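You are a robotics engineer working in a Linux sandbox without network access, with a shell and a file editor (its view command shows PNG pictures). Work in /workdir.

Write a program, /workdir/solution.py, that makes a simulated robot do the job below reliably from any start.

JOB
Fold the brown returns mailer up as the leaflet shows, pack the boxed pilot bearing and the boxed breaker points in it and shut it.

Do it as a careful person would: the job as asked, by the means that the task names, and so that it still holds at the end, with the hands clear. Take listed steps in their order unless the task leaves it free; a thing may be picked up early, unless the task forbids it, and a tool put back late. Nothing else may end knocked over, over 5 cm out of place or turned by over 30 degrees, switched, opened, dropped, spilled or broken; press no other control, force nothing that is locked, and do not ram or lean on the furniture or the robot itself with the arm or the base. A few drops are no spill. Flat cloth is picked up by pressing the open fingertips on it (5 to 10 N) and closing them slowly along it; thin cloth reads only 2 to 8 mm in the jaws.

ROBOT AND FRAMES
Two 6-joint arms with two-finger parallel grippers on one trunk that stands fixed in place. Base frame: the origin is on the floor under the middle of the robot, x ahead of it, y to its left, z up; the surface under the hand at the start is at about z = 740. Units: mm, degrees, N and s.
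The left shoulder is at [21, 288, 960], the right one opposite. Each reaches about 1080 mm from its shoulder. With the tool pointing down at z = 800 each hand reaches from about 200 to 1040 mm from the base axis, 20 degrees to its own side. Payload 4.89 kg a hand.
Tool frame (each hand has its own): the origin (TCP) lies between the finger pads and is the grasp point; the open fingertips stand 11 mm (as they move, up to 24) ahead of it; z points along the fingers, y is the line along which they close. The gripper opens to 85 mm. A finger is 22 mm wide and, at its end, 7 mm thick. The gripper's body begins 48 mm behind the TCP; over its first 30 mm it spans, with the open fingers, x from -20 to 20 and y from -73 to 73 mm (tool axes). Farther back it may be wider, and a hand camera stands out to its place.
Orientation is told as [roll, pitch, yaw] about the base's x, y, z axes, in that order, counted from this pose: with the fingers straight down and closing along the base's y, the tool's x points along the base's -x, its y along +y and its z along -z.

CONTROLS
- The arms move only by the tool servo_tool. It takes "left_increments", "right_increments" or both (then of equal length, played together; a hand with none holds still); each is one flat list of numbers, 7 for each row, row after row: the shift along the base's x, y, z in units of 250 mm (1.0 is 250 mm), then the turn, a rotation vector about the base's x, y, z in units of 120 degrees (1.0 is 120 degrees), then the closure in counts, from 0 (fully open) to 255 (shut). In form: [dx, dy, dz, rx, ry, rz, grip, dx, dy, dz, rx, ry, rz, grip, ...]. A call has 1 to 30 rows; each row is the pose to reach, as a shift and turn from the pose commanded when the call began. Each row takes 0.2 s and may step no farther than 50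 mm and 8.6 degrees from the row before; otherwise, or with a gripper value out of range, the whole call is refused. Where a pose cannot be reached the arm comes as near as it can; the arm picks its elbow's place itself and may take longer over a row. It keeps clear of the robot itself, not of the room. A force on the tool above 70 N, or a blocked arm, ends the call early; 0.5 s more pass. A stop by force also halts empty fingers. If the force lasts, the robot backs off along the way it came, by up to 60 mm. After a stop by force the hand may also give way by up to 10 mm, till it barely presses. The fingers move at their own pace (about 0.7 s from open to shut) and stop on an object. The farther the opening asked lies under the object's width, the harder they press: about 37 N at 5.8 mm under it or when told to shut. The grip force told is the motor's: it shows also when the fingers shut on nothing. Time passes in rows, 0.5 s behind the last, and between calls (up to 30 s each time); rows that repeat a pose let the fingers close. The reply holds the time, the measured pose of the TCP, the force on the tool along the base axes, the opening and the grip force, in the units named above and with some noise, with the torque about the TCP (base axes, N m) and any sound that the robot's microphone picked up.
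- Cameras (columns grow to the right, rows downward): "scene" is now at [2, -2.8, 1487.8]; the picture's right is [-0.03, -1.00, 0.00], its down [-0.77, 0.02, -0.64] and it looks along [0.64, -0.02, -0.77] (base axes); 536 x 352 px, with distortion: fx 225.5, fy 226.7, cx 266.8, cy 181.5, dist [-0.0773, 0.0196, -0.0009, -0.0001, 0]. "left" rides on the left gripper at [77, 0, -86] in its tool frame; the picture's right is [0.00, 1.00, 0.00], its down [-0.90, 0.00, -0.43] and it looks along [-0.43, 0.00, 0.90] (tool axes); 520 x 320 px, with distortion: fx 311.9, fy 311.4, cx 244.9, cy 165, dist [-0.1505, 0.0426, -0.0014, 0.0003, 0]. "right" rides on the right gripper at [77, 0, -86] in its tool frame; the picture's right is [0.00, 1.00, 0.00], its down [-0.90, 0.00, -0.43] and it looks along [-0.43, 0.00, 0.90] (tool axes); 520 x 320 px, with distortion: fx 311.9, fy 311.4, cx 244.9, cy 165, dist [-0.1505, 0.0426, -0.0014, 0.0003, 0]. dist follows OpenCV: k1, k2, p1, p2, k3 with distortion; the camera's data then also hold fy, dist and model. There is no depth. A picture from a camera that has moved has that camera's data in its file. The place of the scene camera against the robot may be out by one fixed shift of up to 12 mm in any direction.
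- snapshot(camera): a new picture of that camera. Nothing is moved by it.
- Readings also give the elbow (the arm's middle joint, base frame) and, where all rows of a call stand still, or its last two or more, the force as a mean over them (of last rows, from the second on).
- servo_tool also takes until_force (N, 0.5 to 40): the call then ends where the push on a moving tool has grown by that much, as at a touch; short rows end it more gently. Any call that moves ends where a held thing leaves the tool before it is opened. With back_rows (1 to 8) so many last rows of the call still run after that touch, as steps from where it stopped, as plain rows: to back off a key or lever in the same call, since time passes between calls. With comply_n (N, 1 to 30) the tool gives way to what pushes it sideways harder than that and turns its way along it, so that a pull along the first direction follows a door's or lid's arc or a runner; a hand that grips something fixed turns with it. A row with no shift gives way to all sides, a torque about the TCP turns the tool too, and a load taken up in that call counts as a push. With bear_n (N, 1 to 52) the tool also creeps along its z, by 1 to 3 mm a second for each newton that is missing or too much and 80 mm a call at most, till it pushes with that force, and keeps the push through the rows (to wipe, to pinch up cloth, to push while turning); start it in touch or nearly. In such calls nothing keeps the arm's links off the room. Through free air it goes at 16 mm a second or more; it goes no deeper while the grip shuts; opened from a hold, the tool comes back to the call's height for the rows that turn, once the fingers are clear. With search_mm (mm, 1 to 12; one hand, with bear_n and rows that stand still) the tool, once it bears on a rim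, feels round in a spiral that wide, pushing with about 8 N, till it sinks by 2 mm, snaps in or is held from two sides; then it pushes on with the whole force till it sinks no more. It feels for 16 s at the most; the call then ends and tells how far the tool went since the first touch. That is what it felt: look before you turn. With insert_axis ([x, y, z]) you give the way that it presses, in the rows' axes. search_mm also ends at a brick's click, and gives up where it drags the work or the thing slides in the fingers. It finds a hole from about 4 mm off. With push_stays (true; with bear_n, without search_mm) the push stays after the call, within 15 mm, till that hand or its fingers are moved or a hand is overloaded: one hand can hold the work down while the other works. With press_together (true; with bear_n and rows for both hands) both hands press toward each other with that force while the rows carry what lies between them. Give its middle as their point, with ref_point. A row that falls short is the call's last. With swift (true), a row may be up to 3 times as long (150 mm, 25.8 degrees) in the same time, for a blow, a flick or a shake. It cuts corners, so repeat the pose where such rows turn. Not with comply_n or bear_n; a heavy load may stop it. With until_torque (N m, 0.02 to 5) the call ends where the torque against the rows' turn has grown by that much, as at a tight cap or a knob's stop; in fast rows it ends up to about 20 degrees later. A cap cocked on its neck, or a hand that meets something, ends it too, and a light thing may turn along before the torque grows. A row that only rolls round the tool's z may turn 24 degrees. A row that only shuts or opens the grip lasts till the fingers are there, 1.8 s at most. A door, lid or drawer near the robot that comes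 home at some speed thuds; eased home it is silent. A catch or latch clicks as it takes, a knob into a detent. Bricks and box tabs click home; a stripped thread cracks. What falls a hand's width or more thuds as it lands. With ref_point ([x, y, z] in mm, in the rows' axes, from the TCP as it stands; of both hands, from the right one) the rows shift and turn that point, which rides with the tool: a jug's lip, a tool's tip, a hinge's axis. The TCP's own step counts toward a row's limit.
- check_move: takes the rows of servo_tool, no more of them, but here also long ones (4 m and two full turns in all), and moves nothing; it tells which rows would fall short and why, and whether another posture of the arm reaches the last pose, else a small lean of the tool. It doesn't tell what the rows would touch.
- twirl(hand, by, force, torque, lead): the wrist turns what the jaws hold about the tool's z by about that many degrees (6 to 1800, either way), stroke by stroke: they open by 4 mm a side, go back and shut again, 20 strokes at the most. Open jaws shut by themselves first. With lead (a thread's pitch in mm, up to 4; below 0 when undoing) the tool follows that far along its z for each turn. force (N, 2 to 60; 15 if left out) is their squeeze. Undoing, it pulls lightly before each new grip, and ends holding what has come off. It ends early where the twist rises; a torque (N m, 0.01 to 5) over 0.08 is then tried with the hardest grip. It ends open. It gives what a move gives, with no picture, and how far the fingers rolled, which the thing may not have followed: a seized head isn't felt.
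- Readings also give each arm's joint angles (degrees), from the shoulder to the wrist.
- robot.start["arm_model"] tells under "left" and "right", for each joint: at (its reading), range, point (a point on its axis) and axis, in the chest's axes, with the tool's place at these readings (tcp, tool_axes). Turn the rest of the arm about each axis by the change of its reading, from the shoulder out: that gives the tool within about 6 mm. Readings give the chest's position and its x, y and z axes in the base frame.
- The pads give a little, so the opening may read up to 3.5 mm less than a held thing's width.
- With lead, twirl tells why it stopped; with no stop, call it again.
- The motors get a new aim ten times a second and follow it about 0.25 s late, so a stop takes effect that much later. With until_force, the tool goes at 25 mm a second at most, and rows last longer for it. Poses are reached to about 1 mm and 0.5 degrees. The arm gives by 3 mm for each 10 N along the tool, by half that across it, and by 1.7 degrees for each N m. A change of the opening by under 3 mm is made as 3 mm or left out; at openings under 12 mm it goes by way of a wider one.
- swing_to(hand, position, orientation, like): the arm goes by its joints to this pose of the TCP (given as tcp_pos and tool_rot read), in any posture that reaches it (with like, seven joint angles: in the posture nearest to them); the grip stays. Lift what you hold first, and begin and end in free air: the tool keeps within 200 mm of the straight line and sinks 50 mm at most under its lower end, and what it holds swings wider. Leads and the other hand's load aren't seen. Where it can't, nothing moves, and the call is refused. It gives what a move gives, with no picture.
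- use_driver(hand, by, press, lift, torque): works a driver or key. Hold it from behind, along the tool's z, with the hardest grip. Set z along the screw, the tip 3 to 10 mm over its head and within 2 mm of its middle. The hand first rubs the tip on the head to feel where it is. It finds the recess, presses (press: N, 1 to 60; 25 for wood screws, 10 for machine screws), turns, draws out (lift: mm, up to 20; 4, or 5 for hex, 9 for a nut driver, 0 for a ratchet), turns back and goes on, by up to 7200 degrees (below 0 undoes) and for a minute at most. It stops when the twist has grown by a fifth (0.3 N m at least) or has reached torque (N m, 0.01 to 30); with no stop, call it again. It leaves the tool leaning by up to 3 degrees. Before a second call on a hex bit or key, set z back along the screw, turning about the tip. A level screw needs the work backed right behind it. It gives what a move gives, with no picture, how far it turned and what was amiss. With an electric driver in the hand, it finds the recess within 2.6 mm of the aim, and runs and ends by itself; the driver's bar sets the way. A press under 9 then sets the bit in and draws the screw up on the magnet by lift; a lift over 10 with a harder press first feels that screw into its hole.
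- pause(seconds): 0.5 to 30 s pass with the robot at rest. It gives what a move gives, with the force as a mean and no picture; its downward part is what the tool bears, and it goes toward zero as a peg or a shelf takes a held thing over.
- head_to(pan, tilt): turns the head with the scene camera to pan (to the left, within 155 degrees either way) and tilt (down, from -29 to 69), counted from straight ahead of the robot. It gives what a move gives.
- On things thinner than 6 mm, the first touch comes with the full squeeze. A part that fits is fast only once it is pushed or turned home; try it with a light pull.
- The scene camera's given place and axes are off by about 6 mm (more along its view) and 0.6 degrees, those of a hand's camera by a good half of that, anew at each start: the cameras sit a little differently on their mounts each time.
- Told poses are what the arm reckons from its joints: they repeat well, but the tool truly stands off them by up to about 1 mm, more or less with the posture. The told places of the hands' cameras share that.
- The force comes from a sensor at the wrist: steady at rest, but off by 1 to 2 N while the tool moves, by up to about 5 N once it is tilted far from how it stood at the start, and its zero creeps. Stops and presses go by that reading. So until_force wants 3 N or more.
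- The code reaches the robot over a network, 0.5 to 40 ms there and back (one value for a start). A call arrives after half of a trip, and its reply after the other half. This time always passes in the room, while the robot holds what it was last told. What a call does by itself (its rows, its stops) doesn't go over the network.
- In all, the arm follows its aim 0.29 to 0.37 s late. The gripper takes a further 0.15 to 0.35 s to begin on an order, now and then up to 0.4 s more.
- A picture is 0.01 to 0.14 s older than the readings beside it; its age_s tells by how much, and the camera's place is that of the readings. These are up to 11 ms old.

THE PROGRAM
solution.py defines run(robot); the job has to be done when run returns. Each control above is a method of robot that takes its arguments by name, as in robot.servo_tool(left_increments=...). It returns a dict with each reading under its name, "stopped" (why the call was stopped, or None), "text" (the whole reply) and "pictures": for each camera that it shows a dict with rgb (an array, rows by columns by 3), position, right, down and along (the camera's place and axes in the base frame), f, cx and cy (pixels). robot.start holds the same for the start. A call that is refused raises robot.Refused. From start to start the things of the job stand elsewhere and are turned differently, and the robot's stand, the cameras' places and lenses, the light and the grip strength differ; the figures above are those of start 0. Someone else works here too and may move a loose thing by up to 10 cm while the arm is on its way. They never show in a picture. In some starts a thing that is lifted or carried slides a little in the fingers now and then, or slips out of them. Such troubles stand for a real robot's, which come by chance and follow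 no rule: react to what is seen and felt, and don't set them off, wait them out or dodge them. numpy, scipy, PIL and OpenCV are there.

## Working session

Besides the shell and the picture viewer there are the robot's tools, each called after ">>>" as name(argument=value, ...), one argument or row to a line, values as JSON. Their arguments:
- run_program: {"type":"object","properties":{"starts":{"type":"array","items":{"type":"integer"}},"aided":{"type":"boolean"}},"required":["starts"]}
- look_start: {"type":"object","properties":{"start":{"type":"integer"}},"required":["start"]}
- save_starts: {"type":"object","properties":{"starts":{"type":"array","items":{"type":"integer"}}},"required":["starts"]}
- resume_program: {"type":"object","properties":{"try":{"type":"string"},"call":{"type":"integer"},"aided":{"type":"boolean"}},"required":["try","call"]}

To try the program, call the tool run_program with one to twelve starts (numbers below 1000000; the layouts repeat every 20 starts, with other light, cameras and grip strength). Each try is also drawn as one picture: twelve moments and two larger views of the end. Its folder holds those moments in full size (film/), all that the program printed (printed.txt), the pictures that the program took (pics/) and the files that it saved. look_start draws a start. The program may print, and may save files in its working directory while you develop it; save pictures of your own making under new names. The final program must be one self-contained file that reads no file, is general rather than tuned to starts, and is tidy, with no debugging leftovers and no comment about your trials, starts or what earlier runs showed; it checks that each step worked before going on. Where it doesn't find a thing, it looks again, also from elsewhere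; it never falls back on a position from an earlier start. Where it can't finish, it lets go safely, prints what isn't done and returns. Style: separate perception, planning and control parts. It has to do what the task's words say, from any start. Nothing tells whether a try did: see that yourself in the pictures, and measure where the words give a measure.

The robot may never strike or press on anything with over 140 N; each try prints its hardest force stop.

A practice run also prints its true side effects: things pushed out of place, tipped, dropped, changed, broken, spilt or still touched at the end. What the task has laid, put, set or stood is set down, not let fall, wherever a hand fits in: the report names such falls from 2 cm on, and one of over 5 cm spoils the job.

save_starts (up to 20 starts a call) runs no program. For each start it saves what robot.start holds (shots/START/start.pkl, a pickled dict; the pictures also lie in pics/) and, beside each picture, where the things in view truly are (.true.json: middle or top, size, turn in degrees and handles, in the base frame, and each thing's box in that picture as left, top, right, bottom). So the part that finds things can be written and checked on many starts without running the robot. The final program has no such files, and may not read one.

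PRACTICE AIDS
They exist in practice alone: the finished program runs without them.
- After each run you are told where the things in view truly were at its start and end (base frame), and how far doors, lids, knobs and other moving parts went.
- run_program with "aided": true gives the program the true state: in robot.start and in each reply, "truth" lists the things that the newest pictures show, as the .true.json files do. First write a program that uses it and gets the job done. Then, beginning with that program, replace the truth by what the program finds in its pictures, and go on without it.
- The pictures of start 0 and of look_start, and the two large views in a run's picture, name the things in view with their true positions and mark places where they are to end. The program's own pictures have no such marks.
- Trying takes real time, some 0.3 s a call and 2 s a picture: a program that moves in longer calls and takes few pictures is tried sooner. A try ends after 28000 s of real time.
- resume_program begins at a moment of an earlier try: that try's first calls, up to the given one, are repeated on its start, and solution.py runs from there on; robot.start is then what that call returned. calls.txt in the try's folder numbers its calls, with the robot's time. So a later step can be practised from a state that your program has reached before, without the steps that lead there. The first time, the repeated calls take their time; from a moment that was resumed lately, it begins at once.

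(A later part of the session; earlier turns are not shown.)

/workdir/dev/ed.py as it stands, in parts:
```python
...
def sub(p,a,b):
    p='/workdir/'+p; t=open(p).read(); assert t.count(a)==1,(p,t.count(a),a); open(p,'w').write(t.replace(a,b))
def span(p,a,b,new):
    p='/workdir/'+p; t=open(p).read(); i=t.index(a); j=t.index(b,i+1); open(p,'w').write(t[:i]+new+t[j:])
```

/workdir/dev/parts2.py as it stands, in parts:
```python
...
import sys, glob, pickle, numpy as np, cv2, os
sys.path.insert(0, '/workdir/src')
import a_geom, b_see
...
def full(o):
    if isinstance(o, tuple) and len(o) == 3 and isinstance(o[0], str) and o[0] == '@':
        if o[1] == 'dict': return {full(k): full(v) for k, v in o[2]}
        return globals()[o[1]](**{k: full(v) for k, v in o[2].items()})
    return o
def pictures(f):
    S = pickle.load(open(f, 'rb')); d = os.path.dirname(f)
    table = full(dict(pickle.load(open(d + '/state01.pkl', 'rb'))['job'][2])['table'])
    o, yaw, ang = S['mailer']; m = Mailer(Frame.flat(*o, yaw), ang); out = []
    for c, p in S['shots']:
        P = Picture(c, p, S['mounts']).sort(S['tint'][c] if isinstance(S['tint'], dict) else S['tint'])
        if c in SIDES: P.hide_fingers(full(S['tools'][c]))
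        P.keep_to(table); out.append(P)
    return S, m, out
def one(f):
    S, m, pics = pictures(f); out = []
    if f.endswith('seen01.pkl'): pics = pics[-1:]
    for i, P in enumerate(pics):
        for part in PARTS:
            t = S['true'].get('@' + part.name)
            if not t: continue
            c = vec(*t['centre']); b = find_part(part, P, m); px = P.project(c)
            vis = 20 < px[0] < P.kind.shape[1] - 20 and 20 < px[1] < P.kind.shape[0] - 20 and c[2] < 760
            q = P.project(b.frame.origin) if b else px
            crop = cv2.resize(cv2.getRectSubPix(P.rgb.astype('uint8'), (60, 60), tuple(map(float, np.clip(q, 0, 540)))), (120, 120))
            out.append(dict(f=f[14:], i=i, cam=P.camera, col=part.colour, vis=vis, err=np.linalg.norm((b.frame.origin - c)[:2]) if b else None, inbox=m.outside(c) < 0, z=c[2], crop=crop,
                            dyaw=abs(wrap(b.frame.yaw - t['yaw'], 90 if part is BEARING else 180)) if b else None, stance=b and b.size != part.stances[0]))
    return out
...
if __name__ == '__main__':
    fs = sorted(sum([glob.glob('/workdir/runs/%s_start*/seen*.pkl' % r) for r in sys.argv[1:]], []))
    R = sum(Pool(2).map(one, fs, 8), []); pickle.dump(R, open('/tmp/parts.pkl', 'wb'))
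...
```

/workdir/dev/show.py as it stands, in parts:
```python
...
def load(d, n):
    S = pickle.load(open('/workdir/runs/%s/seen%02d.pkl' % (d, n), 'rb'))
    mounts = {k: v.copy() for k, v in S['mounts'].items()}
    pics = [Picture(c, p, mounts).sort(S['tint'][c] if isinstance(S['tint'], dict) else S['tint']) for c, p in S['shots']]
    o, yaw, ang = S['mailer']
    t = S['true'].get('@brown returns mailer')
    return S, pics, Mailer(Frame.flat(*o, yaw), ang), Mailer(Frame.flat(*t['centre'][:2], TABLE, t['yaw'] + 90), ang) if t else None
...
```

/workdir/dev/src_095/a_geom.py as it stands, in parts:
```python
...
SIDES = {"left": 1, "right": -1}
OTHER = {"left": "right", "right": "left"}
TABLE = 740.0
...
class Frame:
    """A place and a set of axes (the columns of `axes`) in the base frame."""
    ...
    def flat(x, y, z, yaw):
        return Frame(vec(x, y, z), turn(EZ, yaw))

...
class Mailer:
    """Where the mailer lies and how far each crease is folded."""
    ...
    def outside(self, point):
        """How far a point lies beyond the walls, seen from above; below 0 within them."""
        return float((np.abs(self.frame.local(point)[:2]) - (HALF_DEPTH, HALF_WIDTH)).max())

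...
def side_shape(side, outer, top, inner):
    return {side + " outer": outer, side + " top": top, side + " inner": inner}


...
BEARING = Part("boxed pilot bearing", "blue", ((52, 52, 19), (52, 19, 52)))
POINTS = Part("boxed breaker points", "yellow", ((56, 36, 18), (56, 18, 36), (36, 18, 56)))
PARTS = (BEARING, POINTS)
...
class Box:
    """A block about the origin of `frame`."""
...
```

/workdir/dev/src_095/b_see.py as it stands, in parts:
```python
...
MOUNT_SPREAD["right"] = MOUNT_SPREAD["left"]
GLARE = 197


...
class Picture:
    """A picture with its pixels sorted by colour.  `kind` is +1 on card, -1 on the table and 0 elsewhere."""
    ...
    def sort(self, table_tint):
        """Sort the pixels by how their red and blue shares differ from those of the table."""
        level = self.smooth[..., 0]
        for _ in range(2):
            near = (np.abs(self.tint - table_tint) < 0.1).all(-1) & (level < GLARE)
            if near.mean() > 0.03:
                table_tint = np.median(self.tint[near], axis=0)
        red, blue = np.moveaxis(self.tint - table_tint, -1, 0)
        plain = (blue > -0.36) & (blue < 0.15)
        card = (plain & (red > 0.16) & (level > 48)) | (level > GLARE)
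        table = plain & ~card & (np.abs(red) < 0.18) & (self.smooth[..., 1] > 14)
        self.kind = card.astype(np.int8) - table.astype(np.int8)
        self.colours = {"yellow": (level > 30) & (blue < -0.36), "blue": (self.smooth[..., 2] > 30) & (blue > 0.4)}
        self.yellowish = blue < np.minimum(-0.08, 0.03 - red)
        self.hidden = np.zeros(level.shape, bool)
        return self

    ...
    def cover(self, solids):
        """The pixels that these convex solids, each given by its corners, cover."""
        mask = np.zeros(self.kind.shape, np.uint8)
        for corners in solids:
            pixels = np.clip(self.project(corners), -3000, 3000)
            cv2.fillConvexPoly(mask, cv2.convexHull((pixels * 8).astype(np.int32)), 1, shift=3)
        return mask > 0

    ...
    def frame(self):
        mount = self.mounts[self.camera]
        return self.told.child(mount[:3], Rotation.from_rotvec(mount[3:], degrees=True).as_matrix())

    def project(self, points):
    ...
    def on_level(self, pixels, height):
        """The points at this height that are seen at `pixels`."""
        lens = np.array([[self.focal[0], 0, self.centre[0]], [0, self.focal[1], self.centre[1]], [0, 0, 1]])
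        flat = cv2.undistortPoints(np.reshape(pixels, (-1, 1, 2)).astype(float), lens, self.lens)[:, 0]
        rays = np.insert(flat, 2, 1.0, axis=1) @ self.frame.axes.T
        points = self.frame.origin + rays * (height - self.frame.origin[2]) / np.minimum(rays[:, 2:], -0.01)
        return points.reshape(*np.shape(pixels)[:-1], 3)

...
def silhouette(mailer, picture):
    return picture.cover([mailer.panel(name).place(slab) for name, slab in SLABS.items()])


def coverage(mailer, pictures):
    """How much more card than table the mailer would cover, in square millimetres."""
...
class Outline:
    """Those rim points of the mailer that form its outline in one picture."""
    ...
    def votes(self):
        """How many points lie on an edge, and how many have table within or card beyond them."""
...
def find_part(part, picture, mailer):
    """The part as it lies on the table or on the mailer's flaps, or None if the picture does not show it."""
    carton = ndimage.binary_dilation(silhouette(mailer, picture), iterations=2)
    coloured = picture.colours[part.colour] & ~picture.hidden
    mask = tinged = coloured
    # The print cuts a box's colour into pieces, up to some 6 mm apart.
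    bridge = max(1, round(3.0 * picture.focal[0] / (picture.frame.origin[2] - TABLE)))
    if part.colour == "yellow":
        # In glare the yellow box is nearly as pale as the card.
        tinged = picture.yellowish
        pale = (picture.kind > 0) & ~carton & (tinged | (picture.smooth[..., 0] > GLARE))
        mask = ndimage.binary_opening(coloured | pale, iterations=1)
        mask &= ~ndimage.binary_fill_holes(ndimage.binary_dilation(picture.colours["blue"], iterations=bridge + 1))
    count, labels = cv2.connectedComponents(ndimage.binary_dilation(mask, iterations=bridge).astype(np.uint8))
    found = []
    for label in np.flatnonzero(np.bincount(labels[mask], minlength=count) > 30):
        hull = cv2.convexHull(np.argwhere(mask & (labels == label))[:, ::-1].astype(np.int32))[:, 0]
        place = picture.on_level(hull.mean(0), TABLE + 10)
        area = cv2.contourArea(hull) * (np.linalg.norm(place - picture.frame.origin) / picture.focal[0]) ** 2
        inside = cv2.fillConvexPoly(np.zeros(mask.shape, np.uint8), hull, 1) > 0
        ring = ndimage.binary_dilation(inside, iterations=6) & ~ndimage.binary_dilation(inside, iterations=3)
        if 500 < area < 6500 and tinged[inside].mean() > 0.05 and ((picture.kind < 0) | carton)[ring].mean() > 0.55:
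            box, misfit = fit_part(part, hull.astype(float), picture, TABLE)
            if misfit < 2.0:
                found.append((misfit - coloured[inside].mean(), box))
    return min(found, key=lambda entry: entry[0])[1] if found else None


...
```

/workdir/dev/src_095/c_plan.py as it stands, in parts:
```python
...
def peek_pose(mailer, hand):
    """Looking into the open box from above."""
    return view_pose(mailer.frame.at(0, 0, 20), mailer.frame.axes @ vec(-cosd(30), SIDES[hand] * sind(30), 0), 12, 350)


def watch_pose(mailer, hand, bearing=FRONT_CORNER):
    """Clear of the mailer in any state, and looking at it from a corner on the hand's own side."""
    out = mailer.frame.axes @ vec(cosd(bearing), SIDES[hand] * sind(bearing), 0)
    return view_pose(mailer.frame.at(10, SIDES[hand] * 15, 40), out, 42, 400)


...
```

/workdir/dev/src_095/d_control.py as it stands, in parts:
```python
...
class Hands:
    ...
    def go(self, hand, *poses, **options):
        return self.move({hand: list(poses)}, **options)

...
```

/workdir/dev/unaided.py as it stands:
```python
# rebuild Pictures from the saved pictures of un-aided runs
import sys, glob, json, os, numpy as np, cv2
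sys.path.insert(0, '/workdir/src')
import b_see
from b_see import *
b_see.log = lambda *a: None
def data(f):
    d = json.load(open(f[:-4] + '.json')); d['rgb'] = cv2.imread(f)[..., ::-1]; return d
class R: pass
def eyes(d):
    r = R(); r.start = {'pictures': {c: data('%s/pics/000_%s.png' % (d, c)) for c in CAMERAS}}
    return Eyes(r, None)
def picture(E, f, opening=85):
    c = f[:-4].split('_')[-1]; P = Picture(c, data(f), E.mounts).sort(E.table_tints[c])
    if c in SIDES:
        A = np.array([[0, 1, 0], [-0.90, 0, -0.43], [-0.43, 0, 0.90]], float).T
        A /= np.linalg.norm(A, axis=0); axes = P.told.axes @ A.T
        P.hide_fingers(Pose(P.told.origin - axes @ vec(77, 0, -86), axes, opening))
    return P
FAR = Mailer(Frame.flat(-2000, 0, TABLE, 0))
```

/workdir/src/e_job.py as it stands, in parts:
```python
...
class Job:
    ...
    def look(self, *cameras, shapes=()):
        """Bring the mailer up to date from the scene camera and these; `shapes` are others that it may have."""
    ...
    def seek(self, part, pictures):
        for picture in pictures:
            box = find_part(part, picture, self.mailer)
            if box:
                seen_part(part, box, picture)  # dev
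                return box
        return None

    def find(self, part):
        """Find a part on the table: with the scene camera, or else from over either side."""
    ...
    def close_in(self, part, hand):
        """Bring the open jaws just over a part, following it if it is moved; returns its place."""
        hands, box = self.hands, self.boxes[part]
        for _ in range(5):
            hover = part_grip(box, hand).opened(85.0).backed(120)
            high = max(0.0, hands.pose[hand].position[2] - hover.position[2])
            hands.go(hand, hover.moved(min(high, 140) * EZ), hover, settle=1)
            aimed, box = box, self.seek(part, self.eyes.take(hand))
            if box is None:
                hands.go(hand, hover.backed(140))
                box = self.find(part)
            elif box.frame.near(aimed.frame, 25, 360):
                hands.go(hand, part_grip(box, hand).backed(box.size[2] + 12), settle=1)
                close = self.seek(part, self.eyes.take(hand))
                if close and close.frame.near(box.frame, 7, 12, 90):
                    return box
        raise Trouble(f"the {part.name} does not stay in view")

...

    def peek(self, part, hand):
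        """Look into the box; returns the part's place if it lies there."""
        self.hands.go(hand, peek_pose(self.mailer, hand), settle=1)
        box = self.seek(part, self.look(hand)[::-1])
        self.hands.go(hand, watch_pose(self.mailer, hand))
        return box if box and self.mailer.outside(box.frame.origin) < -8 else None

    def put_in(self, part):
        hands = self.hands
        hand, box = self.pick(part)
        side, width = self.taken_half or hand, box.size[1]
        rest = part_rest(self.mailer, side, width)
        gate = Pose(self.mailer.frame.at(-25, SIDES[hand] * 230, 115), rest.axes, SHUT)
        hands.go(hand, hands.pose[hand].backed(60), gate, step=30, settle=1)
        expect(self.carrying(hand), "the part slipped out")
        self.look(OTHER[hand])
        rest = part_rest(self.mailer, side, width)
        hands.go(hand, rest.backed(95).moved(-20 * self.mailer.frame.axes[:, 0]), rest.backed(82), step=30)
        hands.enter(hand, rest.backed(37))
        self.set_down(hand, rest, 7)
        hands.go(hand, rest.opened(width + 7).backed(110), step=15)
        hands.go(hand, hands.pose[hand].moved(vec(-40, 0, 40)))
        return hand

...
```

```bash
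cd /workdir && cat > /tmp/t.py <<'E'
import sys; sys.path.insert(0,'/workdir/dev')
from unaided import *
d='/workdir/runs/095_start256'; E=eyes(d); print(E.table_tints)
P=picture(E,d+'/pics/227_left.png')
for x,y in ((200,172),(215,200),(235,190),(232,160),(222,180),(270,160),(100,100),(400,100),(125,235)):
    print(x,y,P.smooth[y,x].round(),P.tint[y,x].round(2),(P.tint[y,x]-E.table_tints['left']).round(2))
import glob
for d in sorted(glob.glob('/workdir/runs/095_start*')+glob.glob('/workdir/runs/087_start*')):
    E=eyes(d); print(d[-12:],{k:v.round(2).tolist() for k,v in E.table_tints.items()})
E
python3 /tmp/t.py
```

```text
{'scene': array([-0.14756632, -0.20381808]), 'left': array([-0.1274786 , -0.19919968]), 'right': array([-0.13529778, -0.17899823])}
200 172 [150. 186. 254.] [-0.21  0.3 ] [-0.08  0.5 ]
215 200 [162. 213. 253.] [-0.27  0.17] [-0.14  0.37]
235 190 [169. 227. 254.] [-0.29  0.11] [-0.16  0.31]
232 160 [176. 224. 254.] [-0.24  0.12] [-0.11  0.32]
222 180 [255. 255. 255.] [-0. -0.] [0.13 0.2 ]
270 160 [255. 255. 232.] [ 0.   -0.09] [0.13 0.11]
100 100 [170. 189. 164.] [-0.1  -0.14] [0.03 0.06]
400 100 [126. 143. 115.] [-0.12 -0.21] [ 0.   -0.01]
125 235 [57. 46. 36.] [ 0.2  -0.24] [ 0.33 -0.04]
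087_start244 {'scene': [-0.14, -0.19], 'left': [-0.14, -0.2], 'right': [-0.16, -0.2]}
087_start245 {'scene': [-0.12, -0.22], 'left': [-0.09, -0.22], 'right': [-0.12, -0.21]}
087_start246 {'scene': [-0.12, -0.22], 'left': [-0.11, -0.24], 'right': [-0.14, -0.23]}
087_start247 {'scene': [-0.13, -0.21], 'left': [-0.08, -0.25], 'right': [-0.13, -0.21]}
087_start248 {'scene': [-0.13, -0.21], 'left': [-0.08, -0.23], 'right': [-0.13, -0.19]}
087_start249 {'scene': [-0.15, -0.21], 'left': [-0.1, -0.22], 'right': [-0.12, -0.23]}
087_start250 {'scene': [-0.14, -0.24], 'left': [-0.11, -0.25], 'right': [-0.19, -0.19]}
087_start251 {'scene': [-0.09, -0.25], 'left': [-0.08, -0.27], 'right': [-0.1, -0.22]}
087_start252 {'scene': [-0.12, -0.19], 'left': [-0.09, -0.2], 'right': [-0.15, -0.14]}
087_start253 {'scene': [-0.12, -0.22], 'left': [-0.13, -0.18], 'right': [-0.13, -0.23]}
087_start254 {'scene': [-0.15, -0.18], 'left': [-0.13, -0.19], 'right': [-0.13, -0.19]}
087_start255 {'scene': [-0.09, -0.19], 'left': [-0.1, -0.21], 'right': [-0.21, -0.07]}
095_start256 {'scene': [-0.15, -0.2], 'left': [-0.13, -0.2], 'right': [-0.14, -0.18]}
095_start257 {'scene': [-0.2, -0.13], 'left': [-0.17, -0.17], 'right': [-0.17, -0.16]}
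095_start258 {'scene': [-0.16, -0.17], 'left': [-0.12, -0.21], 'right': [-0.09, -0.28]}
095_start259 {'scene': [-0.2, -0.2], 'left': [-0.16, -0.21], 'right': [-0.18, -0.19]}
095_start260 {'scene': [-0.12, -0.21], 'left': [-0.1, -0.23], 'right': [-0.13, -0.2]}
095_start261 {'scene': [-0.17, -0.23], 'left': [-0.19, -0.18], 'right': [-0.11, -0.19]}
095_start262 {'scene': [-0.16, -0.23], 'left': [-0.08, -0.27], 'right': [-0.16, -0.22]}
095_start263 {'scene': [-0.15, -0.18], 'left': [-0.11, -0.22], 'right': [-0.16, -0.14]}
095_start264 {'scene': [-0.15, -0.24], 'left': [-0.13, -0.25], 'right': [-0.14, -0.21]}
095_start265 {'scene': [-0.13, -0.17], 'left': [-0.16, -0.14], 'right': [-0.18, -0.12]}
095_start266 {'scene': [-0.15, -0.2], 'left': [-0.12, -0.23], 'right': [-0.18, -0.17]}
095_start267 {'scene': [-0.18, -0.13], 'left': [-0.15, -0.14], 'right': [-0.12, -0.15]}
```

```bash
cd /workdir && cat > /tmp/t.py <<'E'
import sys; sys.path.insert(0,'/workdir/dev')
from parts2 import *
def one(f):
    try: S,m,pics=pictures(f)
    except Exception as e: return []
    table = full(dict(pickle.load(open(os.path.dirname(f) + '/state01.pkl', 'rb'))['job'][2])['table'])
    out=[]
    for P in pics:
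        tt=S['tint'][P.camera] if isinstance(S['tint'],dict) else S['tint']
        level=P.smooth[...,0]
        if (level>GLARE).sum()<50: continue
        for _ in range(2):
            near = (np.abs(P.tint - tt) < 0.1).all(-1) & (level < GLARE)
            if near.mean() > 0.03: tt = np.median(P.tint[near], axis=0)
        red=P.tint[...,0]-tt[0]
        sil=silhouette(m,P); ins=ndimage.binary_erosion(sil,iterations=5)&~P.hidden; outs=~ndimage.binary_dilation(sil,iterations=12)&~P.hidden
        x,y,_=np.moveaxis(P.on_level(np.dstack(np.indices(level.shape)[::-1]),TABLE),-1,0)
        outs&=(x>table.front+20)&(x<table.back-30)&(abs(y)<500)
        g=level>GLARE
        for k,M in (('card',ins&g),('table',outs&g)):
            if M.sum(): 
                i=np.random.choice(M.sum(),min(300,M.sum()),replace=False)
                out.append((k,P.camera,f,M.sum(),np.column_stack([red[M][i],P.tint[...,0][M][i],level[M][i],P.smooth[...,1][M][i]])))
    return out
fs=sorted(sum([glob.glob('/workdir/runs/%s_start*/seen*.pkl'%r) for r in ('071','070','078','082','093')],[]))
fs=[f for f in fs if not f.endswith('seen01.pkl')]
R=sum(Pool(2).map(one,fs,8),[]); pickle.dump(R,open('/tmp/glare.pkl','wb'))
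import matplotlib; matplotlib.use('Agg'); import matplotlib.pyplot as plt
fig,ax=plt.subplots(2,2,figsize=(14,10))
for j,k in enumerate(('card','table')):
    A=np.vstack([r[4] for r in R if r[0]==k and r[1]!='scene' and (k=='card' or r[3]>2500)])
    for i in (0,1):
        ax[j,i].hist2d(A[:,i],A[:,2],bins=[np.arange(-.3,.5,.01),np.arange(196,257,2)],norm=matplotlib.colors.LogNorm()); ax[j,i].set_title(k+(' rel' if i==0 else ' abs')); ax[j,i].grid()
plt.savefig('/tmp/a.png')
print(sorted([(r[3],r[1],r[2][14:]) for r in R if r[0]=='table' and r[1]!='scene'])[::-1][:12])
E
time python3 /tmp/t.py
```

```text
Traceback (most recent call last):
  File "/tmp/t.py", line 28, in <module>
    import matplotlib; matplotlib.use('Agg'); import matplotlib.pyplot as plt
    ^^^^^^^^^^^^^^^^^
ModuleNotFoundError: No module named 'matplotlib'

real	3m9.893s
user	6m4.350s
sys	0m10.920s
```

```bash
cd /workdir && cat > /tmp/t2.py <<'E'
import pickle,numpy as np
R=pickle.load(open('/tmp/glare.pkl','rb'))
print(sorted([(r[3],r[1],r[2][14:]) for r in R if r[0]=='table' and r[1]!='scene'])[::-1][:14])
np.set_printoptions(linewidth=200)
for k in ('card','table'):
  for cam in ('scene','hand'):
    Q=[r[4] for r in R if r[0]==k and (r[1]=='scene')==(cam=='scene') and (k=='card' or r[3]>2000)]
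    if not Q: continue
    A=np.vstack(Q); print(k,cam,len(Q))
    for lo,hi in ((197,215),(215,235),(235,248),(248,256)):
        B=A[(A[:,2]>lo)&(A[:,2]<=hi)]
        if len(B): print('  ',lo,hi,len(B),'rel',np.percentile(B[:,0],[.1,1,10,50,90,99]).round(2),'abs',np.percentile(B[:,1],[.1,1,10,50,90,99]).round(2))
E
python3 /tmp/t2.py
```

```text
[(np.int64(1863), 'right', '071_start154/seen07.pkl'), (np.int64(1730), 'right', '082_start176/seen15.pkl'), (np.int64(1679), 'right', '082_start176/seen17.pkl'), (np.int64(1670), 'right', '071_start154/seen14.pkl'), (np.int64(1622), 'right', '071_start154/seen11.pkl'), (np.int64(1565), 'right', '082_start176/seen11.pkl'), (np.int64(1539), 'right', '082_start176/seen14.pkl'), (np.int64(1471), 'right', '071_start159/seen13.pkl'), (np.int64(1391), 'right', '071_start159/seen16.pkl'), (np.int64(1348), 'right', '078_start163/seen13.pkl'), (np.int64(1269), 'right', '082_start174/seen17.pkl'), (np.int64(1262), 'right', '070_start144/seen11.pkl'), (np.int64(1255), 'right', '082_start174/seen20.pkl'), (np.int64(1221), 'right', '071_start151/seen18.pkl')]
card scene 661
   197 215 71004 rel [0.05 0.2  0.32 0.34 0.35 0.38] abs [-0.09  0.06  0.16  0.2   0.23  0.26]
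   215 235 48886 rel [0.07 0.18 0.29 0.32 0.34 0.37] abs [-0.08  0.04  0.12  0.19  0.22  0.24]
   235 248 24028 rel [0.12 0.17 0.25 0.31 0.33 0.35] abs [-0.03  0.02  0.09  0.17  0.2   0.22]
   248 256 29088 rel [0.13 0.14 0.15 0.24 0.31 0.33] abs [-0.   -0.    0.    0.09  0.16  0.19]
card hand 997
   197 215 127772 rel [0.05 0.2  0.29 0.33 0.36 0.4 ] abs [-0.08  0.02  0.16  0.2   0.24  0.28]
   215 235 74217 rel [0.05 0.18 0.28 0.32 0.35 0.39] abs [-0.06  0.02  0.14  0.19  0.23  0.27]
   235 248 34766 rel [0.1  0.14 0.24 0.3  0.33 0.36] abs [-0.04  0.03  0.11  0.17  0.22  0.25]
   248 256 45136 rel [0.05 0.09 0.14 0.24 0.31 0.34] abs [-0.   -0.    0.    0.11  0.19  0.23]
```

```bash
cd /workdir && cat dev/ed.py; sed -n 205,226p src/e_job.py; cat > dev/stress.py <<'E'
# part finder on the hover, near and peek pictures of un-aided runs, with the exposure changed
import sys; sys.path.insert(0, '/workdir/dev')
from unaided import *
import unaided, pickle
from multiprocessing import Pool
GAINS = (0.55, 0.75, 1.0, 1.15, 1.3, 1.5)
def one(d):
    E = eyes(d); out = []; fs = sorted(glob.glob(d + '/pics/*_left.png') + glob.glob(d + '/pics/*_right.png'))
    for f in fs[2:]:
        j = json.load(open(f[:-4] + '.json')); z, a = j['position'][2], j['along'][2]
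        kind = 'hover' if abs(a + .9011) < .004 and 960 < z < 990 else 'near' if abs(a + .9011) < .004 and 870 < z < 900 else 'peek' if abs(a + .978) < .006 and 1090 < z < 1115 else None
        if not kind: continue
        raw = data(f)
        for g in GAINS:
            dd = dict(raw, rgb=np.clip(raw['rgb'].astype(float) * g, 0, 255).astype('uint8'))
            keep = unaided.data; unaided.data = lambda _: dd
            P = picture(E, f, 85 if kind != 'near' else 74); unaided.data = keep
            m = FAR
            if kind == 'peek':
                hand = P.camera; t = P.told.origin + 350 * P.told.axes[:, 2]; o = -P.told.axes[:, 2]
                yaw = np.degrees(np.arctan2(o[1], o[0])) - (180 - SIDES[hand] * 30)
                m = Mailer(Frame.flat(t[0], t[1], TABLE, yaw), {'front': 90, 'back': 90, **side_shape('left', 90, 90, 90), **side_shape('right', 90, 90, 90), **{s + e: 90 for s in SIDES for e in (' front ear', ' back ear')}})
            for part in PARTS:
                b = find_part(part, P, m)
                if b and kind == 'peek' and m.outside(b.frame.origin) > -8: b = None
                if b and kind != 'peek' and np.linalg.norm(P.project(b.frame.origin)[0] - P.centre[0]) > 120: b = None
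                out.append((f, kind, g, part.colour, b and (b.frame.origin, b.frame.yaw, b.size == part.stances[0])))
    return out
if __name__ == '__main__':
    ds = sorted(sum([glob.glob('/workdir/runs/%s_start*' % r) for r in sys.argv[2:]], []))
    R = sum(Pool(2).map(one, ds, 1), []); pickle.dump(R, open(sys.argv[1], 'wb'))
    for kind in ('hover', 'near', 'peek'):
        for col in ('blue', 'yellow'):
            ref = {r[0]: r[4] for r in R if r[1] == kind and r[3] == col and r[2] == 1.0}; s = ''
            for g in GAINS:
                Q = [r for r in R if r[1] == kind and r[3] == col and r[2] == g and r[4]]
                off = sum(1 for r in Q if ref[r[0]] and (np.linalg.norm((r[4][0] - ref[r[0]][0])[:2]) > 4 or not r[4][2]))
                s += ' %.2f: %3d (off %d, new %d)' % (g, len(Q), off, sum(1 for r in Q if not ref[r[0]]))
            print(kind, col, s)
E
time python3 dev/stress.py /tmp/stress_old.pkl 095 087
```

```text
B,C,D,J,A='src/b_see.py','src/c_plan.py','src/d_control.py','src/e_job.py','src/a_geom.py'
def sub(p,a,b):
    p='/workdir/'+p; t=open(p).read(); assert t.count(a)==1,(p,t.count(a),a); open(p,'w').write(t.replace(a,b))
def span(p,a,b,new):
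    p='/workdir/'+p; t=open(p).read(); i=t.index(a); j=t.index(b,i+1); open(p,'w').write(t[:i]+new+t[j:])
        """Lift both hands off the pinned mailer."""
        hands, pin = self.hands, rim_pin(self.mailer, "right")
        hands.move({"left": [hands.pose["left"].moved(80 * EZ)], "right": [pin.moved(10 * EZ), pin.backed(80)]})

    def withdraw(self, *hands):
        """Open these hands and take them straight back and up, whatever they were doing."""
        for hand in hands:
            try:
                if hand == self.holder:
                    self.let_go()
                if hand in self.cargo:
                    self.put_back(hand)
                pose = self.hands.pose[hand]
                if pose.position[2] < TABLE + 260:
                    pose = pose.opened(min(85.0, self.hands.width(hand) + 14))
                    self.hands.go(hand, pose, pose, pose.backed(30), step=10)
                    pose = pose.backed(80)
                    self.hands.go(hand, pose, pose.moved(max(0, TABLE + 260 - pose.position[2]) * EZ))
                self.hands.go(hand, watch_pose(self.mailer, hand))
            except (Trouble, self.hands.robot.Refused) as trouble:
                print(f"The {hand} hand was held up: {trouble}")

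hover blue  0.55:  47 (off 0, new 0) 0.75:  47 (off 0, new 0) 1.00:  47 (off 0, new 0) 1.15:  47 (off 0, new 0) 1.30:  47 (off 0, new 0) 1.50:  47 (off 0, new 0)
hover yellow  0.55:  51 (off 0, new 7) 0.75:  51 (off 0, new 7) 1.00:  44 (off 0, new 0) 1.15:  42 (off 0, new 0) 1.30:  40 (off 0, new 0) 1.50:  21 (off 0, new 0)
near blue  0.55:  40 (off 0, new 0) 0.75:  40 (off 0, new 0) 1.00:  40 (off 0, new 0) 1.15:  40 (off 0, new 0) 1.30:  40 (off 0, new 0) 1.50:  40 (off 0, new 0)
near yellow  0.55:  38 (off 0, new 0) 0.75:  40 (off 0, new 0) 1.00:  41 (off 0, new 0) 1.15:  41 (off 0, new 0) 1.30:  41 (off 0, new 0) 1.50:  40 (off 0, new 0)
peek blue  0.55:  47 (off 0, new 0) 0.75:  51 (off 0, new 0) 1.00:  51 (off 0, new 0) 1.15:  49 (off 0, new 0) 1.30:  49 (off 0, new 0) 1.50:  49 (off 0, new 0)
peek yellow  0.55:  25 (off 0, new 4) 0.75:  24 (off 0, new 3) 1.00:  21 (off 0, new 0) 1.15:  15 (off 0, new 0) 1.30:  14 (off 0, new 0) 1.50:  12 (off 0, new 0)
real	1m36.957s
user	3m8.534s
sys	0m1.790s
```

```bash
cd /workdir && python3 - <<'E'
import sys; sys.path.insert(0,'dev')
from ed import *
sub(B,"GLARE = 197\n","GLARE, CLIPPED = 197, 245\n")
sub(B,"""        card = (plain & (red > 0.16) & (level > 48)) | (level > GLARE)
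""","""        card = (plain & (red > 0.16) & (level > 48)) | ((red > 0.1) & (level > GLARE)) | (level > CLIPPED)
""")
sub(B,"""        self.colours = {"yellow": (level > 30) & (blue < -0.36), "blue": (self.smooth[..., 2] > 30) & (blue > 0.4)}
""","""        bluish = np.where(self.smooth[..., 2] > CLIPPED, blue - red > 0.3, blue > 0.4)
        self.colours = {"yellow": (level > 30) & (blue < -0.36), "blue": (self.smooth[..., 2] > 30) & bluish}
""")
E
time python3 dev/stress.py /tmp/stress_new.pkl 095 087
cat > /tmp/t3.py <<'E'
import sys; sys.path.insert(0,'/workdir/dev')
from unaided import *
import pickle
R=pickle.load(open(sys.argv[1],'rb')); g=float(sys.argv[2])
last={}
for r in R:
    if r[1]=='peek': d=os.path.dirname(r[0]); last[d]=max(last.get(d,''),r[0])
bad=[r[0] for r in R if r[1]=='peek' and r[2]==g and r[3]=='yellow' and not r[4] and r[0] in last.values()]
t=[]
for f in bad[:12]:
    E=eyes(os.path.dirname(os.path.dirname(f))); dd=data(f); dd['rgb']=np.clip(dd['rgb']*g,0,255).astype('uint8'); c=f[:-4].split('_')[-1]
    P=Picture(c,dd,E.mounts).sort(E.table_tints[c])
    k=np.zeros(P.rgb.shape,'uint8'); k[P.kind>0]=(200,150,80); k[P.kind<0]=(0,90,0); k[P.colours['yellow']]=(255,255,0); k[P.colours['blue']]=(0,0,255)
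    cx,cy=P.centre.astype(int); s=np.s_[cy-90:cy+90,cx-100:cx+100]
    im=cv2.resize(np.hstack([P.rgb.astype('uint8')[s],k[s]]),None,fx=1.4,fy=1.4); cv2.putText(im,f[14:].replace('pics/',''),(3,14),0,.5,(255,255,255),1); t.append(im)
t+=[t[0]*0]*(-len(t)%3)
cv2.imwrite('/tmp/a.png',np.vstack([np.hstack(t[i:i+3]) for i in range(0,len(t),3)])[...,::-1])
E
python3 /tmp/t3.py /tmp/stress_new.pkl 1.15
```

```text
hover blue  0.55:  47 (off 0, new 0) 0.75:  47 (off 0, new 0) 1.00:  47 (off 0, new 0) 1.15:  47 (off 0, new 0) 1.30:  47 (off 0, new 0) 1.50:  47 (off 0, new 0)
hover yellow  0.55:  51 (off 0, new 0) 0.75:  51 (off 0, new 0) 1.00:  51 (off 0, new 0) 1.15:  49 (off 0, new 0) 1.30:  42 (off 0, new 0) 1.50:  41 (off 0, new 0)
near blue  0.55:  40 (off 0, new 0) 0.75:  40 (off 0, new 0) 1.00:  40 (off 0, new 0) 1.15:  40 (off 0, new 0) 1.30:  40 (off 0, new 0) 1.50:  40 (off 0, new 0)
near yellow  0.55:  38 (off 0, new 0) 0.75:  40 (off 0, new 0) 1.00:  41 (off 0, new 0) 1.15:  41 (off 0, new 0) 1.30:  41 (off 0, new 0) 1.50:  41 (off 0, new 0)
peek blue  0.55:  47 (off 0, new 0) 0.75:  51 (off 0, new 0) 1.00:  53 (off 0, new 0) 1.15:  53 (off 0, new 0) 1.30:  51 (off 0, new 0) 1.50:  49 (off 0, new 0)
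peek yellow  0.55:  25 (off 0, new 4) 0.75:  24 (off 0, new 3) 1.00:  21 (off 0, new 0) 1.15:  15 (off 0, new 0) 1.30:  14 (off 0, new 0) 1.50:  12 (off 0, new 0)
real	1m38.448s
user	3m11.297s
sys	0m1.931s
```

View /tmp/a.png

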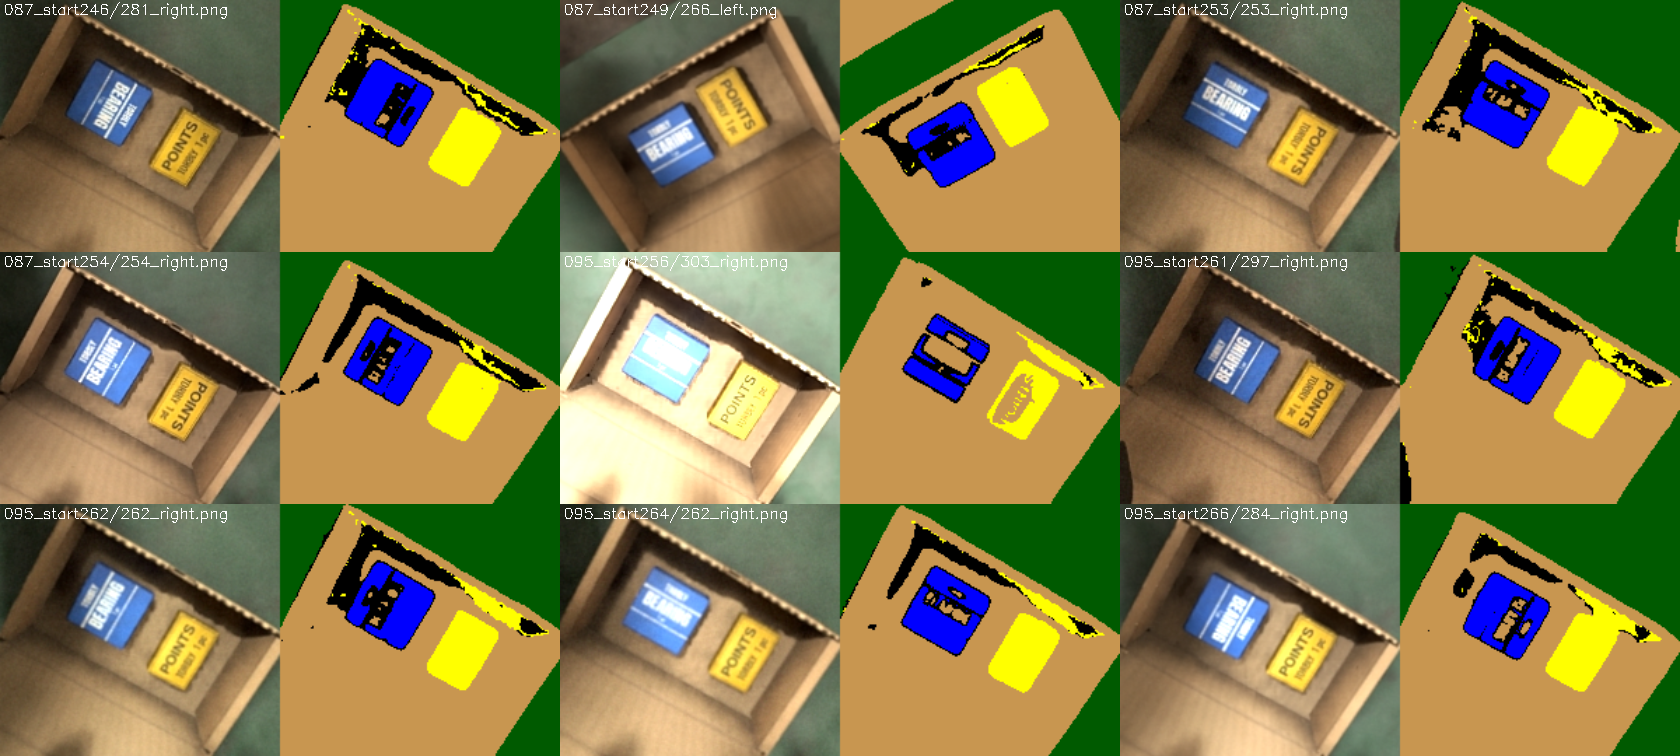

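```bash
cd /workdir && cat > /tmp/t4.py <<'E'
import sys; sys.path.insert(0,'/workdir/dev')
from unaided import *
import pickle
np.set_printoptions(linewidth=200,suppress=True)
R=pickle.load(open('/tmp/stress_new.pkl','rb'))
for r in R:
    if r[1]=='peek' and r[2]==0.55 and r[3]=='yellow' and r[4]:
        f=r[0]; E=eyes(os.path.dirname(os.path.dirname(f))); P=picture(E,f); tt=E.table_tints[P.camera]
        for _ in range(2):
            near = (np.abs(P.tint - tt) < 0.1).all(-1) & (P.smooth[...,0] < GLARE)
            if near.mean() > 0.03: tt = np.median(P.tint[near], axis=0)
        blue=P.tint[...,1]-tt[1]; lev=P.smooth[...,0]
        cov=P.cover([Box(Frame.flat(*r[4][0],r[4][1]),(56,36,18)).corners])
        ins=ndimage.binary_erosion(cov,iterations=1); out=P.colours['yellow']&~ndimage.binary_dilation(cov,iterations=3)&ndimage.binary_dilation(cov,iterations=25)
        print(f[14:].replace('pics/',''),'part blue',np.percentile(blue[ins],[50,90,98]).round(2),'lev',np.percentile(lev[ins],[2,50]).round(),'| wall n',out.sum(),*(('blue',np.percentile(blue[out],[0,10,50]).round(2),'lev',np.percentile(lev[out],[50,90,100]).round()) if out.any() else ()))
E
python3 /tmp/t4.py
```

```text
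087_start244/255_right.png part blue [-0.83 -0.66 -0.56] lev [136. 224.] | wall n 379 blue [-0.99 -0.8  -0.59] lev [34. 40. 55.]
087_start245/249_right.png part blue [-0.87 -0.65 -0.53] lev [ 90. 177.] | wall n 94 blue [-0.58 -0.5  -0.41] lev [33. 40. 47.]
087_start246/281_right.png part blue [-0.87 -0.66 -0.54] lev [ 98. 166.] | wall n 70 blue [-0.54 -0.47 -0.41] lev [33. 41. 47.]
087_start247/346_right.png part blue [-0.7  -0.57 -0.42] lev [133. 223.] | wall n 190 blue [-0.8  -0.63 -0.46] lev [43. 52. 62.]
087_start248/267_right.png part blue [-0.93 -0.66 -0.53] lev [ 70. 143.] | wall n 28 blue [-0.48 -0.41 -0.37] lev [31. 36. 40.]
087_start249/251_right.png part blue [-0.82 -0.62 -0.5 ] lev [111. 191.] | wall n 120 blue [-0.71 -0.55 -0.44] lev [33. 43. 56.]
087_start249/266_left.png part blue [-0.66 -0.51 -0.44] lev [114. 196.] | wall n 58 blue [-0.51 -0.48 -0.4 ] lev [32. 38. 44.]
087_start250/251_right.png part blue [-1.06 -0.81 -0.62] lev [ 57. 107.] | wall n 33 blue [-0.5  -0.43 -0.39] lev [34. 41. 43.]
087_start251/277_right.png part blue [-0.74 -0.58 -0.47] lev [128. 212.] | wall n 249 blue [-0.75 -0.62 -0.46] lev [36. 42. 58.]
087_start252/249_right.png part blue [-0.85 -0.65 -0.51] lev [123. 226.] | wall n 199 blue [-0.87 -0.69 -0.49] lev [40. 48. 59.]
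087_start253/253_right.png part blue [-0.86 -0.64 -0.52] lev [117. 194.] | wall n 126 blue [-0.79 -0.59 -0.45] lev [33. 39. 56.]
087_start254/254_right.png part blue [-0.83 -0.61 -0.52] lev [107. 191.] | wall n 80 blue [-0.74 -0.5  -0.42] lev [32. 39. 46.]
087_start255/226_right.png part blue [-0.88 -0.68 -0.49] lev [ 64. 127.] | wall n 0
095_start256/303_right.png part blue [-0.51 -0.34 -0.27] lev [165. 250.] | wall n 409 blue [-0.99 -0.79 -0.57] lev [49. 55. 74.]
095_start257/240_right.png part blue [-0.93 -0.7  -0.54] lev [ 55. 125.] | wall n 19 blue [-0.48 -0.43 -0.39] lev [33. 39. 40.]
095_start258/254_right.png part blue [-0.78 -0.64 -0.52] lev [121. 208.] | wall n 323 blue [-0.89 -0.75 -0.52] lev [36. 45. 64.]
095_start259/252_right.png part blue [-0.71 -0.58 -0.48] lev [124. 200.] | wall n 198 blue [-0.78 -0.56 -0.45] lev [33. 39. 48.]
095_start260/256_right.png part blue [-0.85 -0.66 -0.54] lev [ 97. 170.] | wall n 45 blue [-0.53 -0.47 -0.4 ] lev [34. 38. 40.]
095_start261/297_right.png part blue [-0.87 -0.63 -0.49] lev [105. 182.] | wall n 136 blue [-0.72 -0.56 -0.43] lev [33. 39. 52.]
095_start262/262_right.png part blue [-0.79 -0.65 -0.54] lev [133. 205.] | wall n 398 blue [-0.99 -0.85 -0.6 ] lev [33. 41. 56.]
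095_start263/263_right.png part blue [-0.77 -0.6  -0.46] lev [109. 178.] | wall n 33 blue [-0.51 -0.45 -0.4 ] lev [31. 34. 37.]
095_start264/262_right.png part blue [-0.73 -0.62 -0.55] lev [145. 213.] | wall n 348 blue [-1.04 -0.83 -0.57] lev [35. 41. 59.]
095_start265/252_right.png part blue [-0.86 -0.63 -0.51] lev [ 93. 181.] | wall n 85 blue [-0.57 -0.49 -0.41] lev [33. 39. 45.]
095_start266/284_right.png part blue [-0.74 -0.61 -0.53] lev [130. 217.] | wall n 332 blue [-0.88 -0.71 -0.52] lev [33. 38. 50.]
095_start267/244_right.png part blue [-0.81 -0.61 -0.45] lev [127. 213.] | wall n 174 blue [-0.82 -0.59 -0.45] lev [38. 46. 65.]
```

```bash
cd /workdir && cp -r src /tmp/src_new1 && python3 - <<'E'
import sys; sys.path.insert(0,'dev')
from ed import *
sub(B,"""        # In glare the yellow box is nearly as pale as the card.
        tinged = picture.yellowish
        pale = (picture.kind > 0) & ~carton & (tinged | (picture.smooth[..., 0] > GLARE))
""","""        # A shaded wall beside the yellow box takes on its colour, and in glare the box is nearly as pale as the card.
        level, tinged = picture.smooth[..., 0], picture.yellowish
        coloured &= ~carton | (level > 0.3 * level[coloured & carton].max(initial=0))
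        pale = (picture.kind > 0) & ~carton & (tinged | (level > GLARE))
""")
sub(J,"""                box = self.find(part)
            elif box.frame.near(aimed.frame, 25, 360):""","""                box = self.find(part)
            if box.frame.near(aimed.frame, 25, 360):""")
span(J,"    def peek(self, part, hand):","    def put_in(self, part):",'''    def peek(self, part, first):
        """Look into the box, with the other hand too if need be; returns the part's place if it lies there."""
        for hand in (first, OTHER[first]):
            self.hands.go(hand, peek_pose(self.mailer, hand), settle=1)
            box = self.seek(part, self.look(hand)[::-1])
            self.hands.go(hand, watch_pose(self.mailer, hand))
            if box and self.mailer.outside(box.frame.origin) < -8:
                return box
        return None

''')
E
time python3 dev/stress.py /tmp/stress_new.pkl 095 087; time python3 dev/parts2.py 071 070 082 | tee /tmp/parts_new.txt; cp /tmp/parts.pkl /tmp/parts_new.pkl
```

```text
hover blue  0.55:  47 (off 0, new 0) 0.75:  47 (off 0, new 0) 1.00:  47 (off 0, new 0) 1.15:  47 (off 0, new 0) 1.30:  47 (off 0, new 0) 1.50:  47 (off 0, new 0)
hover yellow  0.55:  51 (off 0, new 0) 0.75:  51 (off 0, new 0) 1.00:  51 (off 0, new 0) 1.15:  49 (off 0, new 0) 1.30:  42 (off 0, new 0) 1.50:  41 (off 0, new 0)
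near blue  0.55:  40 (off 0, new 0) 0.75:  40 (off 0, new 0) 1.00:  40 (off 0, new 0) 1.15:  40 (off 0, new 0) 1.30:  40 (off 0, new 0) 1.50:  40 (off 0, new 0)
near yellow  0.55:  38 (off 0, new 0) 0.75:  40 (off 0, new 0) 1.00:  41 (off 0, new 0) 1.15:  41 (off 0, new 0) 1.30:  41 (off 0, new 0) 1.50:  41 (off 0, new 0)
peek blue  0.55:  47 (off 0, new 0) 0.75:  51 (off 0, new 0) 1.00:  53 (off 0, new 0) 1.15:  53 (off 0, new 0) 1.30:  51 (off 0, new 0) 1.50:  49 (off 0, new 0)
peek yellow  0.55:  25 (off 0, new 0) 0.75:  25 (off 0, new 0) 1.00:  25 (off 0, new 0) 1.15:  25 (off 0, new 0) 1.30:  25 (off 0, new 0) 1.50:  24 (off 0, new 0)
yellow scene n 606 in view 580 right 335 rough 114 false 0
yellow hand n 869 in view 434 right 287 rough 41 false 0
blue scene n 606 in view 580 right 371 rough 55 false 2
blue hand n 869 in view 438 right 260 rough 27 false 0
real	1m33.994s
user	3m2.427s
sys	0m1.983s

real	3m12.100s
user	6m12.873s
sys	0m5.870s
```

```bash
cd /workdir && sed "s#/workdir/src#/workdir/dev/src_095#; s#/tmp/parts.pkl#/tmp/parts_old.pkl#" dev/parts2.py > /tmp/parts2_old.py && time python3 /tmp/parts2_old.py 071 070 082 && python3 - <<'E'
import pickle
A=pickle.load(open('/tmp/parts_old.pkl','rb')); B=pickle.load(open('/tmp/parts_new.pkl','rb'))
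for a,b in zip(A,B):
    ea,eb=a['err'],b['err']
    if (ea is None)!=(eb is None) or (ea is not None and abs(ea-eb)>2): print(a['f'],a['cam'],a['col'],'inbox' if a['inbox'] else '', ea and round(ea,1), eb and round(eb,1))
print([ (b['f'],round(b['err'])) for b in B if b['err'] and b['err']>=40 and b['z']<760],[ (b['f'],round(b['err'])) for b in A if b['err'] and b['err']>=40 and b['z']<760])
E
```

```text
yellow scene n 606 in view 580 right 324 rough 109 false 0
yellow hand n 869 in view 434 right 277 rough 39 false 0
blue scene n 606 in view 580 right 370 rough 55 false 0
blue hand n 869 in view 438 right 260 rough 27 false 0
070_start140/seen08.pkl left yellow  4.2 1.6
070_start142/seen16.pkl right yellow inbox None 1.7
070_start144/seen02.pkl scene yellow  5.2 8.1
070_start144/seen04.pkl scene yellow  6.2 8.3
070_start144/seen13.pkl left yellow  None 2.9
070_start144/seen16.pkl right yellow inbox None 0.2
070_start144/seen19.pkl left yellow inbox None 2.5
070_start146/seen16.pkl right yellow inbox None 1.6
071_start150/seen22.pkl right yellow inbox 3.3 6.3
071_start151/seen04.pkl scene yellow  None 4.0
071_start151/seen06.pkl scene yellow  0.5 2.7
071_start151/seen07.pkl scene yellow  None 2.8
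071_start151/seen08.pkl scene yellow  None 3.3
071_start151/seen09.pkl scene blue  None 230.2
071_start151/seen11.pkl scene yellow  21.0 4.5
071_start151/seen12.pkl scene yellow  None 4.5
071_start151/seen13.pkl left yellow  6.3 3.8
071_start151/seen15.pkl scene yellow  None 3.4
071_start151/seen17.pkl left yellow  5.2 3.2
071_start151/seen18.pkl scene yellow  None 3.6
071_start151/seen18.pkl left yellow  None 4.2
071_start153/seen22.pkl left yellow inbox None 0.5
071_start154/seen04.pkl scene yellow  5.1 8.8
071_start154/seen05.pkl scene yellow  None 5.4
071_start154/seen07.pkl scene yellow  1.7 5.1
071_start154/seen08.pkl scene yellow  1.7 5.1
071_start154/seen11.pkl scene yellow  1.7 4.3
071_start154/seen14.pkl scene yellow  1.7 5.1
071_start154/seen15.pkl left yellow  175.0 None
071_start154/seen16.pkl right yellow inbox None 1.0
071_start155/seen06.pkl scene yellow  None 0.9
071_start155/seen09.pkl scene yellow  None 1.1
071_start155/seen10.pkl scene yellow  None 1.0
071_start156/seen05.pkl scene blue  None 274.6
071_start156/seen05.pkl scene yellow  None 8.2
071_start156/seen16.pkl right yellow inbox None 0.9
071_start156/seen19.pkl scene blue inbox None 1.8
071_start156/seen19.pkl left yellow inbox None 1.2
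071_start159/seen07.pkl scene yellow  None 8.5
071_start159/seen09.pkl left yellow  None 17.4
071_start159/seen11.pkl left yellow  0.9 4.3
082_start173/seen04.pkl scene yellow  0.3 2.9
082_start173/seen07.pkl scene yellow  0.3 2.4
082_start173/seen14.pkl scene yellow  0.3 2.4
082_start173/seen15.pkl scene yellow  0.2 2.5
082_start173/seen16.pkl scene yellow  0.6 2.9
082_start173/seen17.pkl scene yellow  0.4 2.5
082_start175/seen06.pkl scene yellow  None 3.5
082_start175/seen09.pkl scene yellow  None 4.4
082_start175/seen10.pkl scene yellow  None 4.1
082_start176/seen04.pkl scene yellow  None 12.6
082_start176/seen19.pkl right yellow inbox None 1.1
[('071_start151/seen09.pkl', 230), ('071_start156/seen05.pkl', 275)] []
real	3m21.389s
user	6m30.228s
sys	0m5.350s
```

```bash
cd /workdir && cat > /tmp/kinds.py <<'E'
import sys; sys.path.insert(0,'/workdir/dev')
from parts2 import *
def one(f):
    S,m,pics=pictures(f); return f,[Outline(m,P).votes() for P in pics], coverage(m,pics)
fs=sorted(sum([glob.glob('/workdir/runs/%s_start*/seen*.pkl'%r) for r in ('071','082')],[])); fs=[f for f in fs if not f.endswith('seen01.pkl')]
pickle.dump(Pool(2).map(one,fs,8),open(sys.argv[1],'wb'))
E
sed "s#from parts2 import#sys.path.insert(0,'/tmp')\nfrom parts2_old import#" /tmp/kinds.py > /tmp/kinds_old.py
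python3 /tmp/kinds.py /tmp/k_new.pkl; python3 /tmp/kinds_old.py /tmp/k_old.pkl; python3 - <<'E'
import pickle,numpy as np
A=pickle.load(open('/tmp/k_old.pkl','rb')); B=pickle.load(open('/tmp/k_new.pkl','rb'))
sh=lambda v: (lambda r,w: r/max(r+w,1))(*np.sum(v,0))
d=np.array([sh(b[1])-sh(a[1]) for a,b in zip(A,B)]); c=np.array([(b[2]-a[2]) for a,b in zip(A,B)])
print(len(d),'share change',np.percentile(d,[0,1,50,99,100]).round(3),'coverage change',np.percentile(c,[0,1,10,50,99,100]).round(), 'typ', np.median([a[2] for a in A]))
E
```

```text
405 share change [-0.005 -0.002  0.     0.019  0.085] coverage change [-2381. -1144.  -424.     0.     0.     0.] typ 124668.15844079125
```

```bash
cd /workdir && cat > /tmp/t5.py <<'E'
import sys; sys.path.insert(0,'/workdir/dev')
from parts2 import *
t=[]
for f,part in (('071_start151/seen09',BEARING),('071_start156/seen05',BEARING),('071_start154/seen07',POINTS),('070_start144/seen02',POINTS)):
    S,m,pics=pictures('/workdir/runs/%s.pkl'%f); P=[p for p in pics if p.camera=='scene'][0]; b=find_part(part,P,m); q=P.project(b.frame.origin).astype(int)
    k=np.zeros(P.rgb.shape,'uint8'); k[P.kind>0]=(200,150,80); k[P.kind<0]=(0,90,0); k[P.colours['yellow']]=(255,255,0); k[P.colours['blue']]=(0,0,255)
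    cut=lambda im: cv2.resize(cv2.getRectSubPix(im,(60,60),tuple(map(float,q))),(360,360),interpolation=0)
    t.append(np.vstack([cut(P.rgb.astype('uint8')),cut(k)])); print(b.size,P.smooth[q[1],q[0]])
cv2.imwrite('/tmp/a.png',np.hstack(t)[...,::-1])
E
python3 /tmp/t5.py
```

```text
(52, 52, 19) [197.33115 251.89786 254.8945 ]
(52, 52, 19) [210.60828 254.96489 254.78441]
(56, 36, 18) [250.7436  244.06216 170.30951]
(56, 36, 18) [254.17888 253.24802 157.51991]
```

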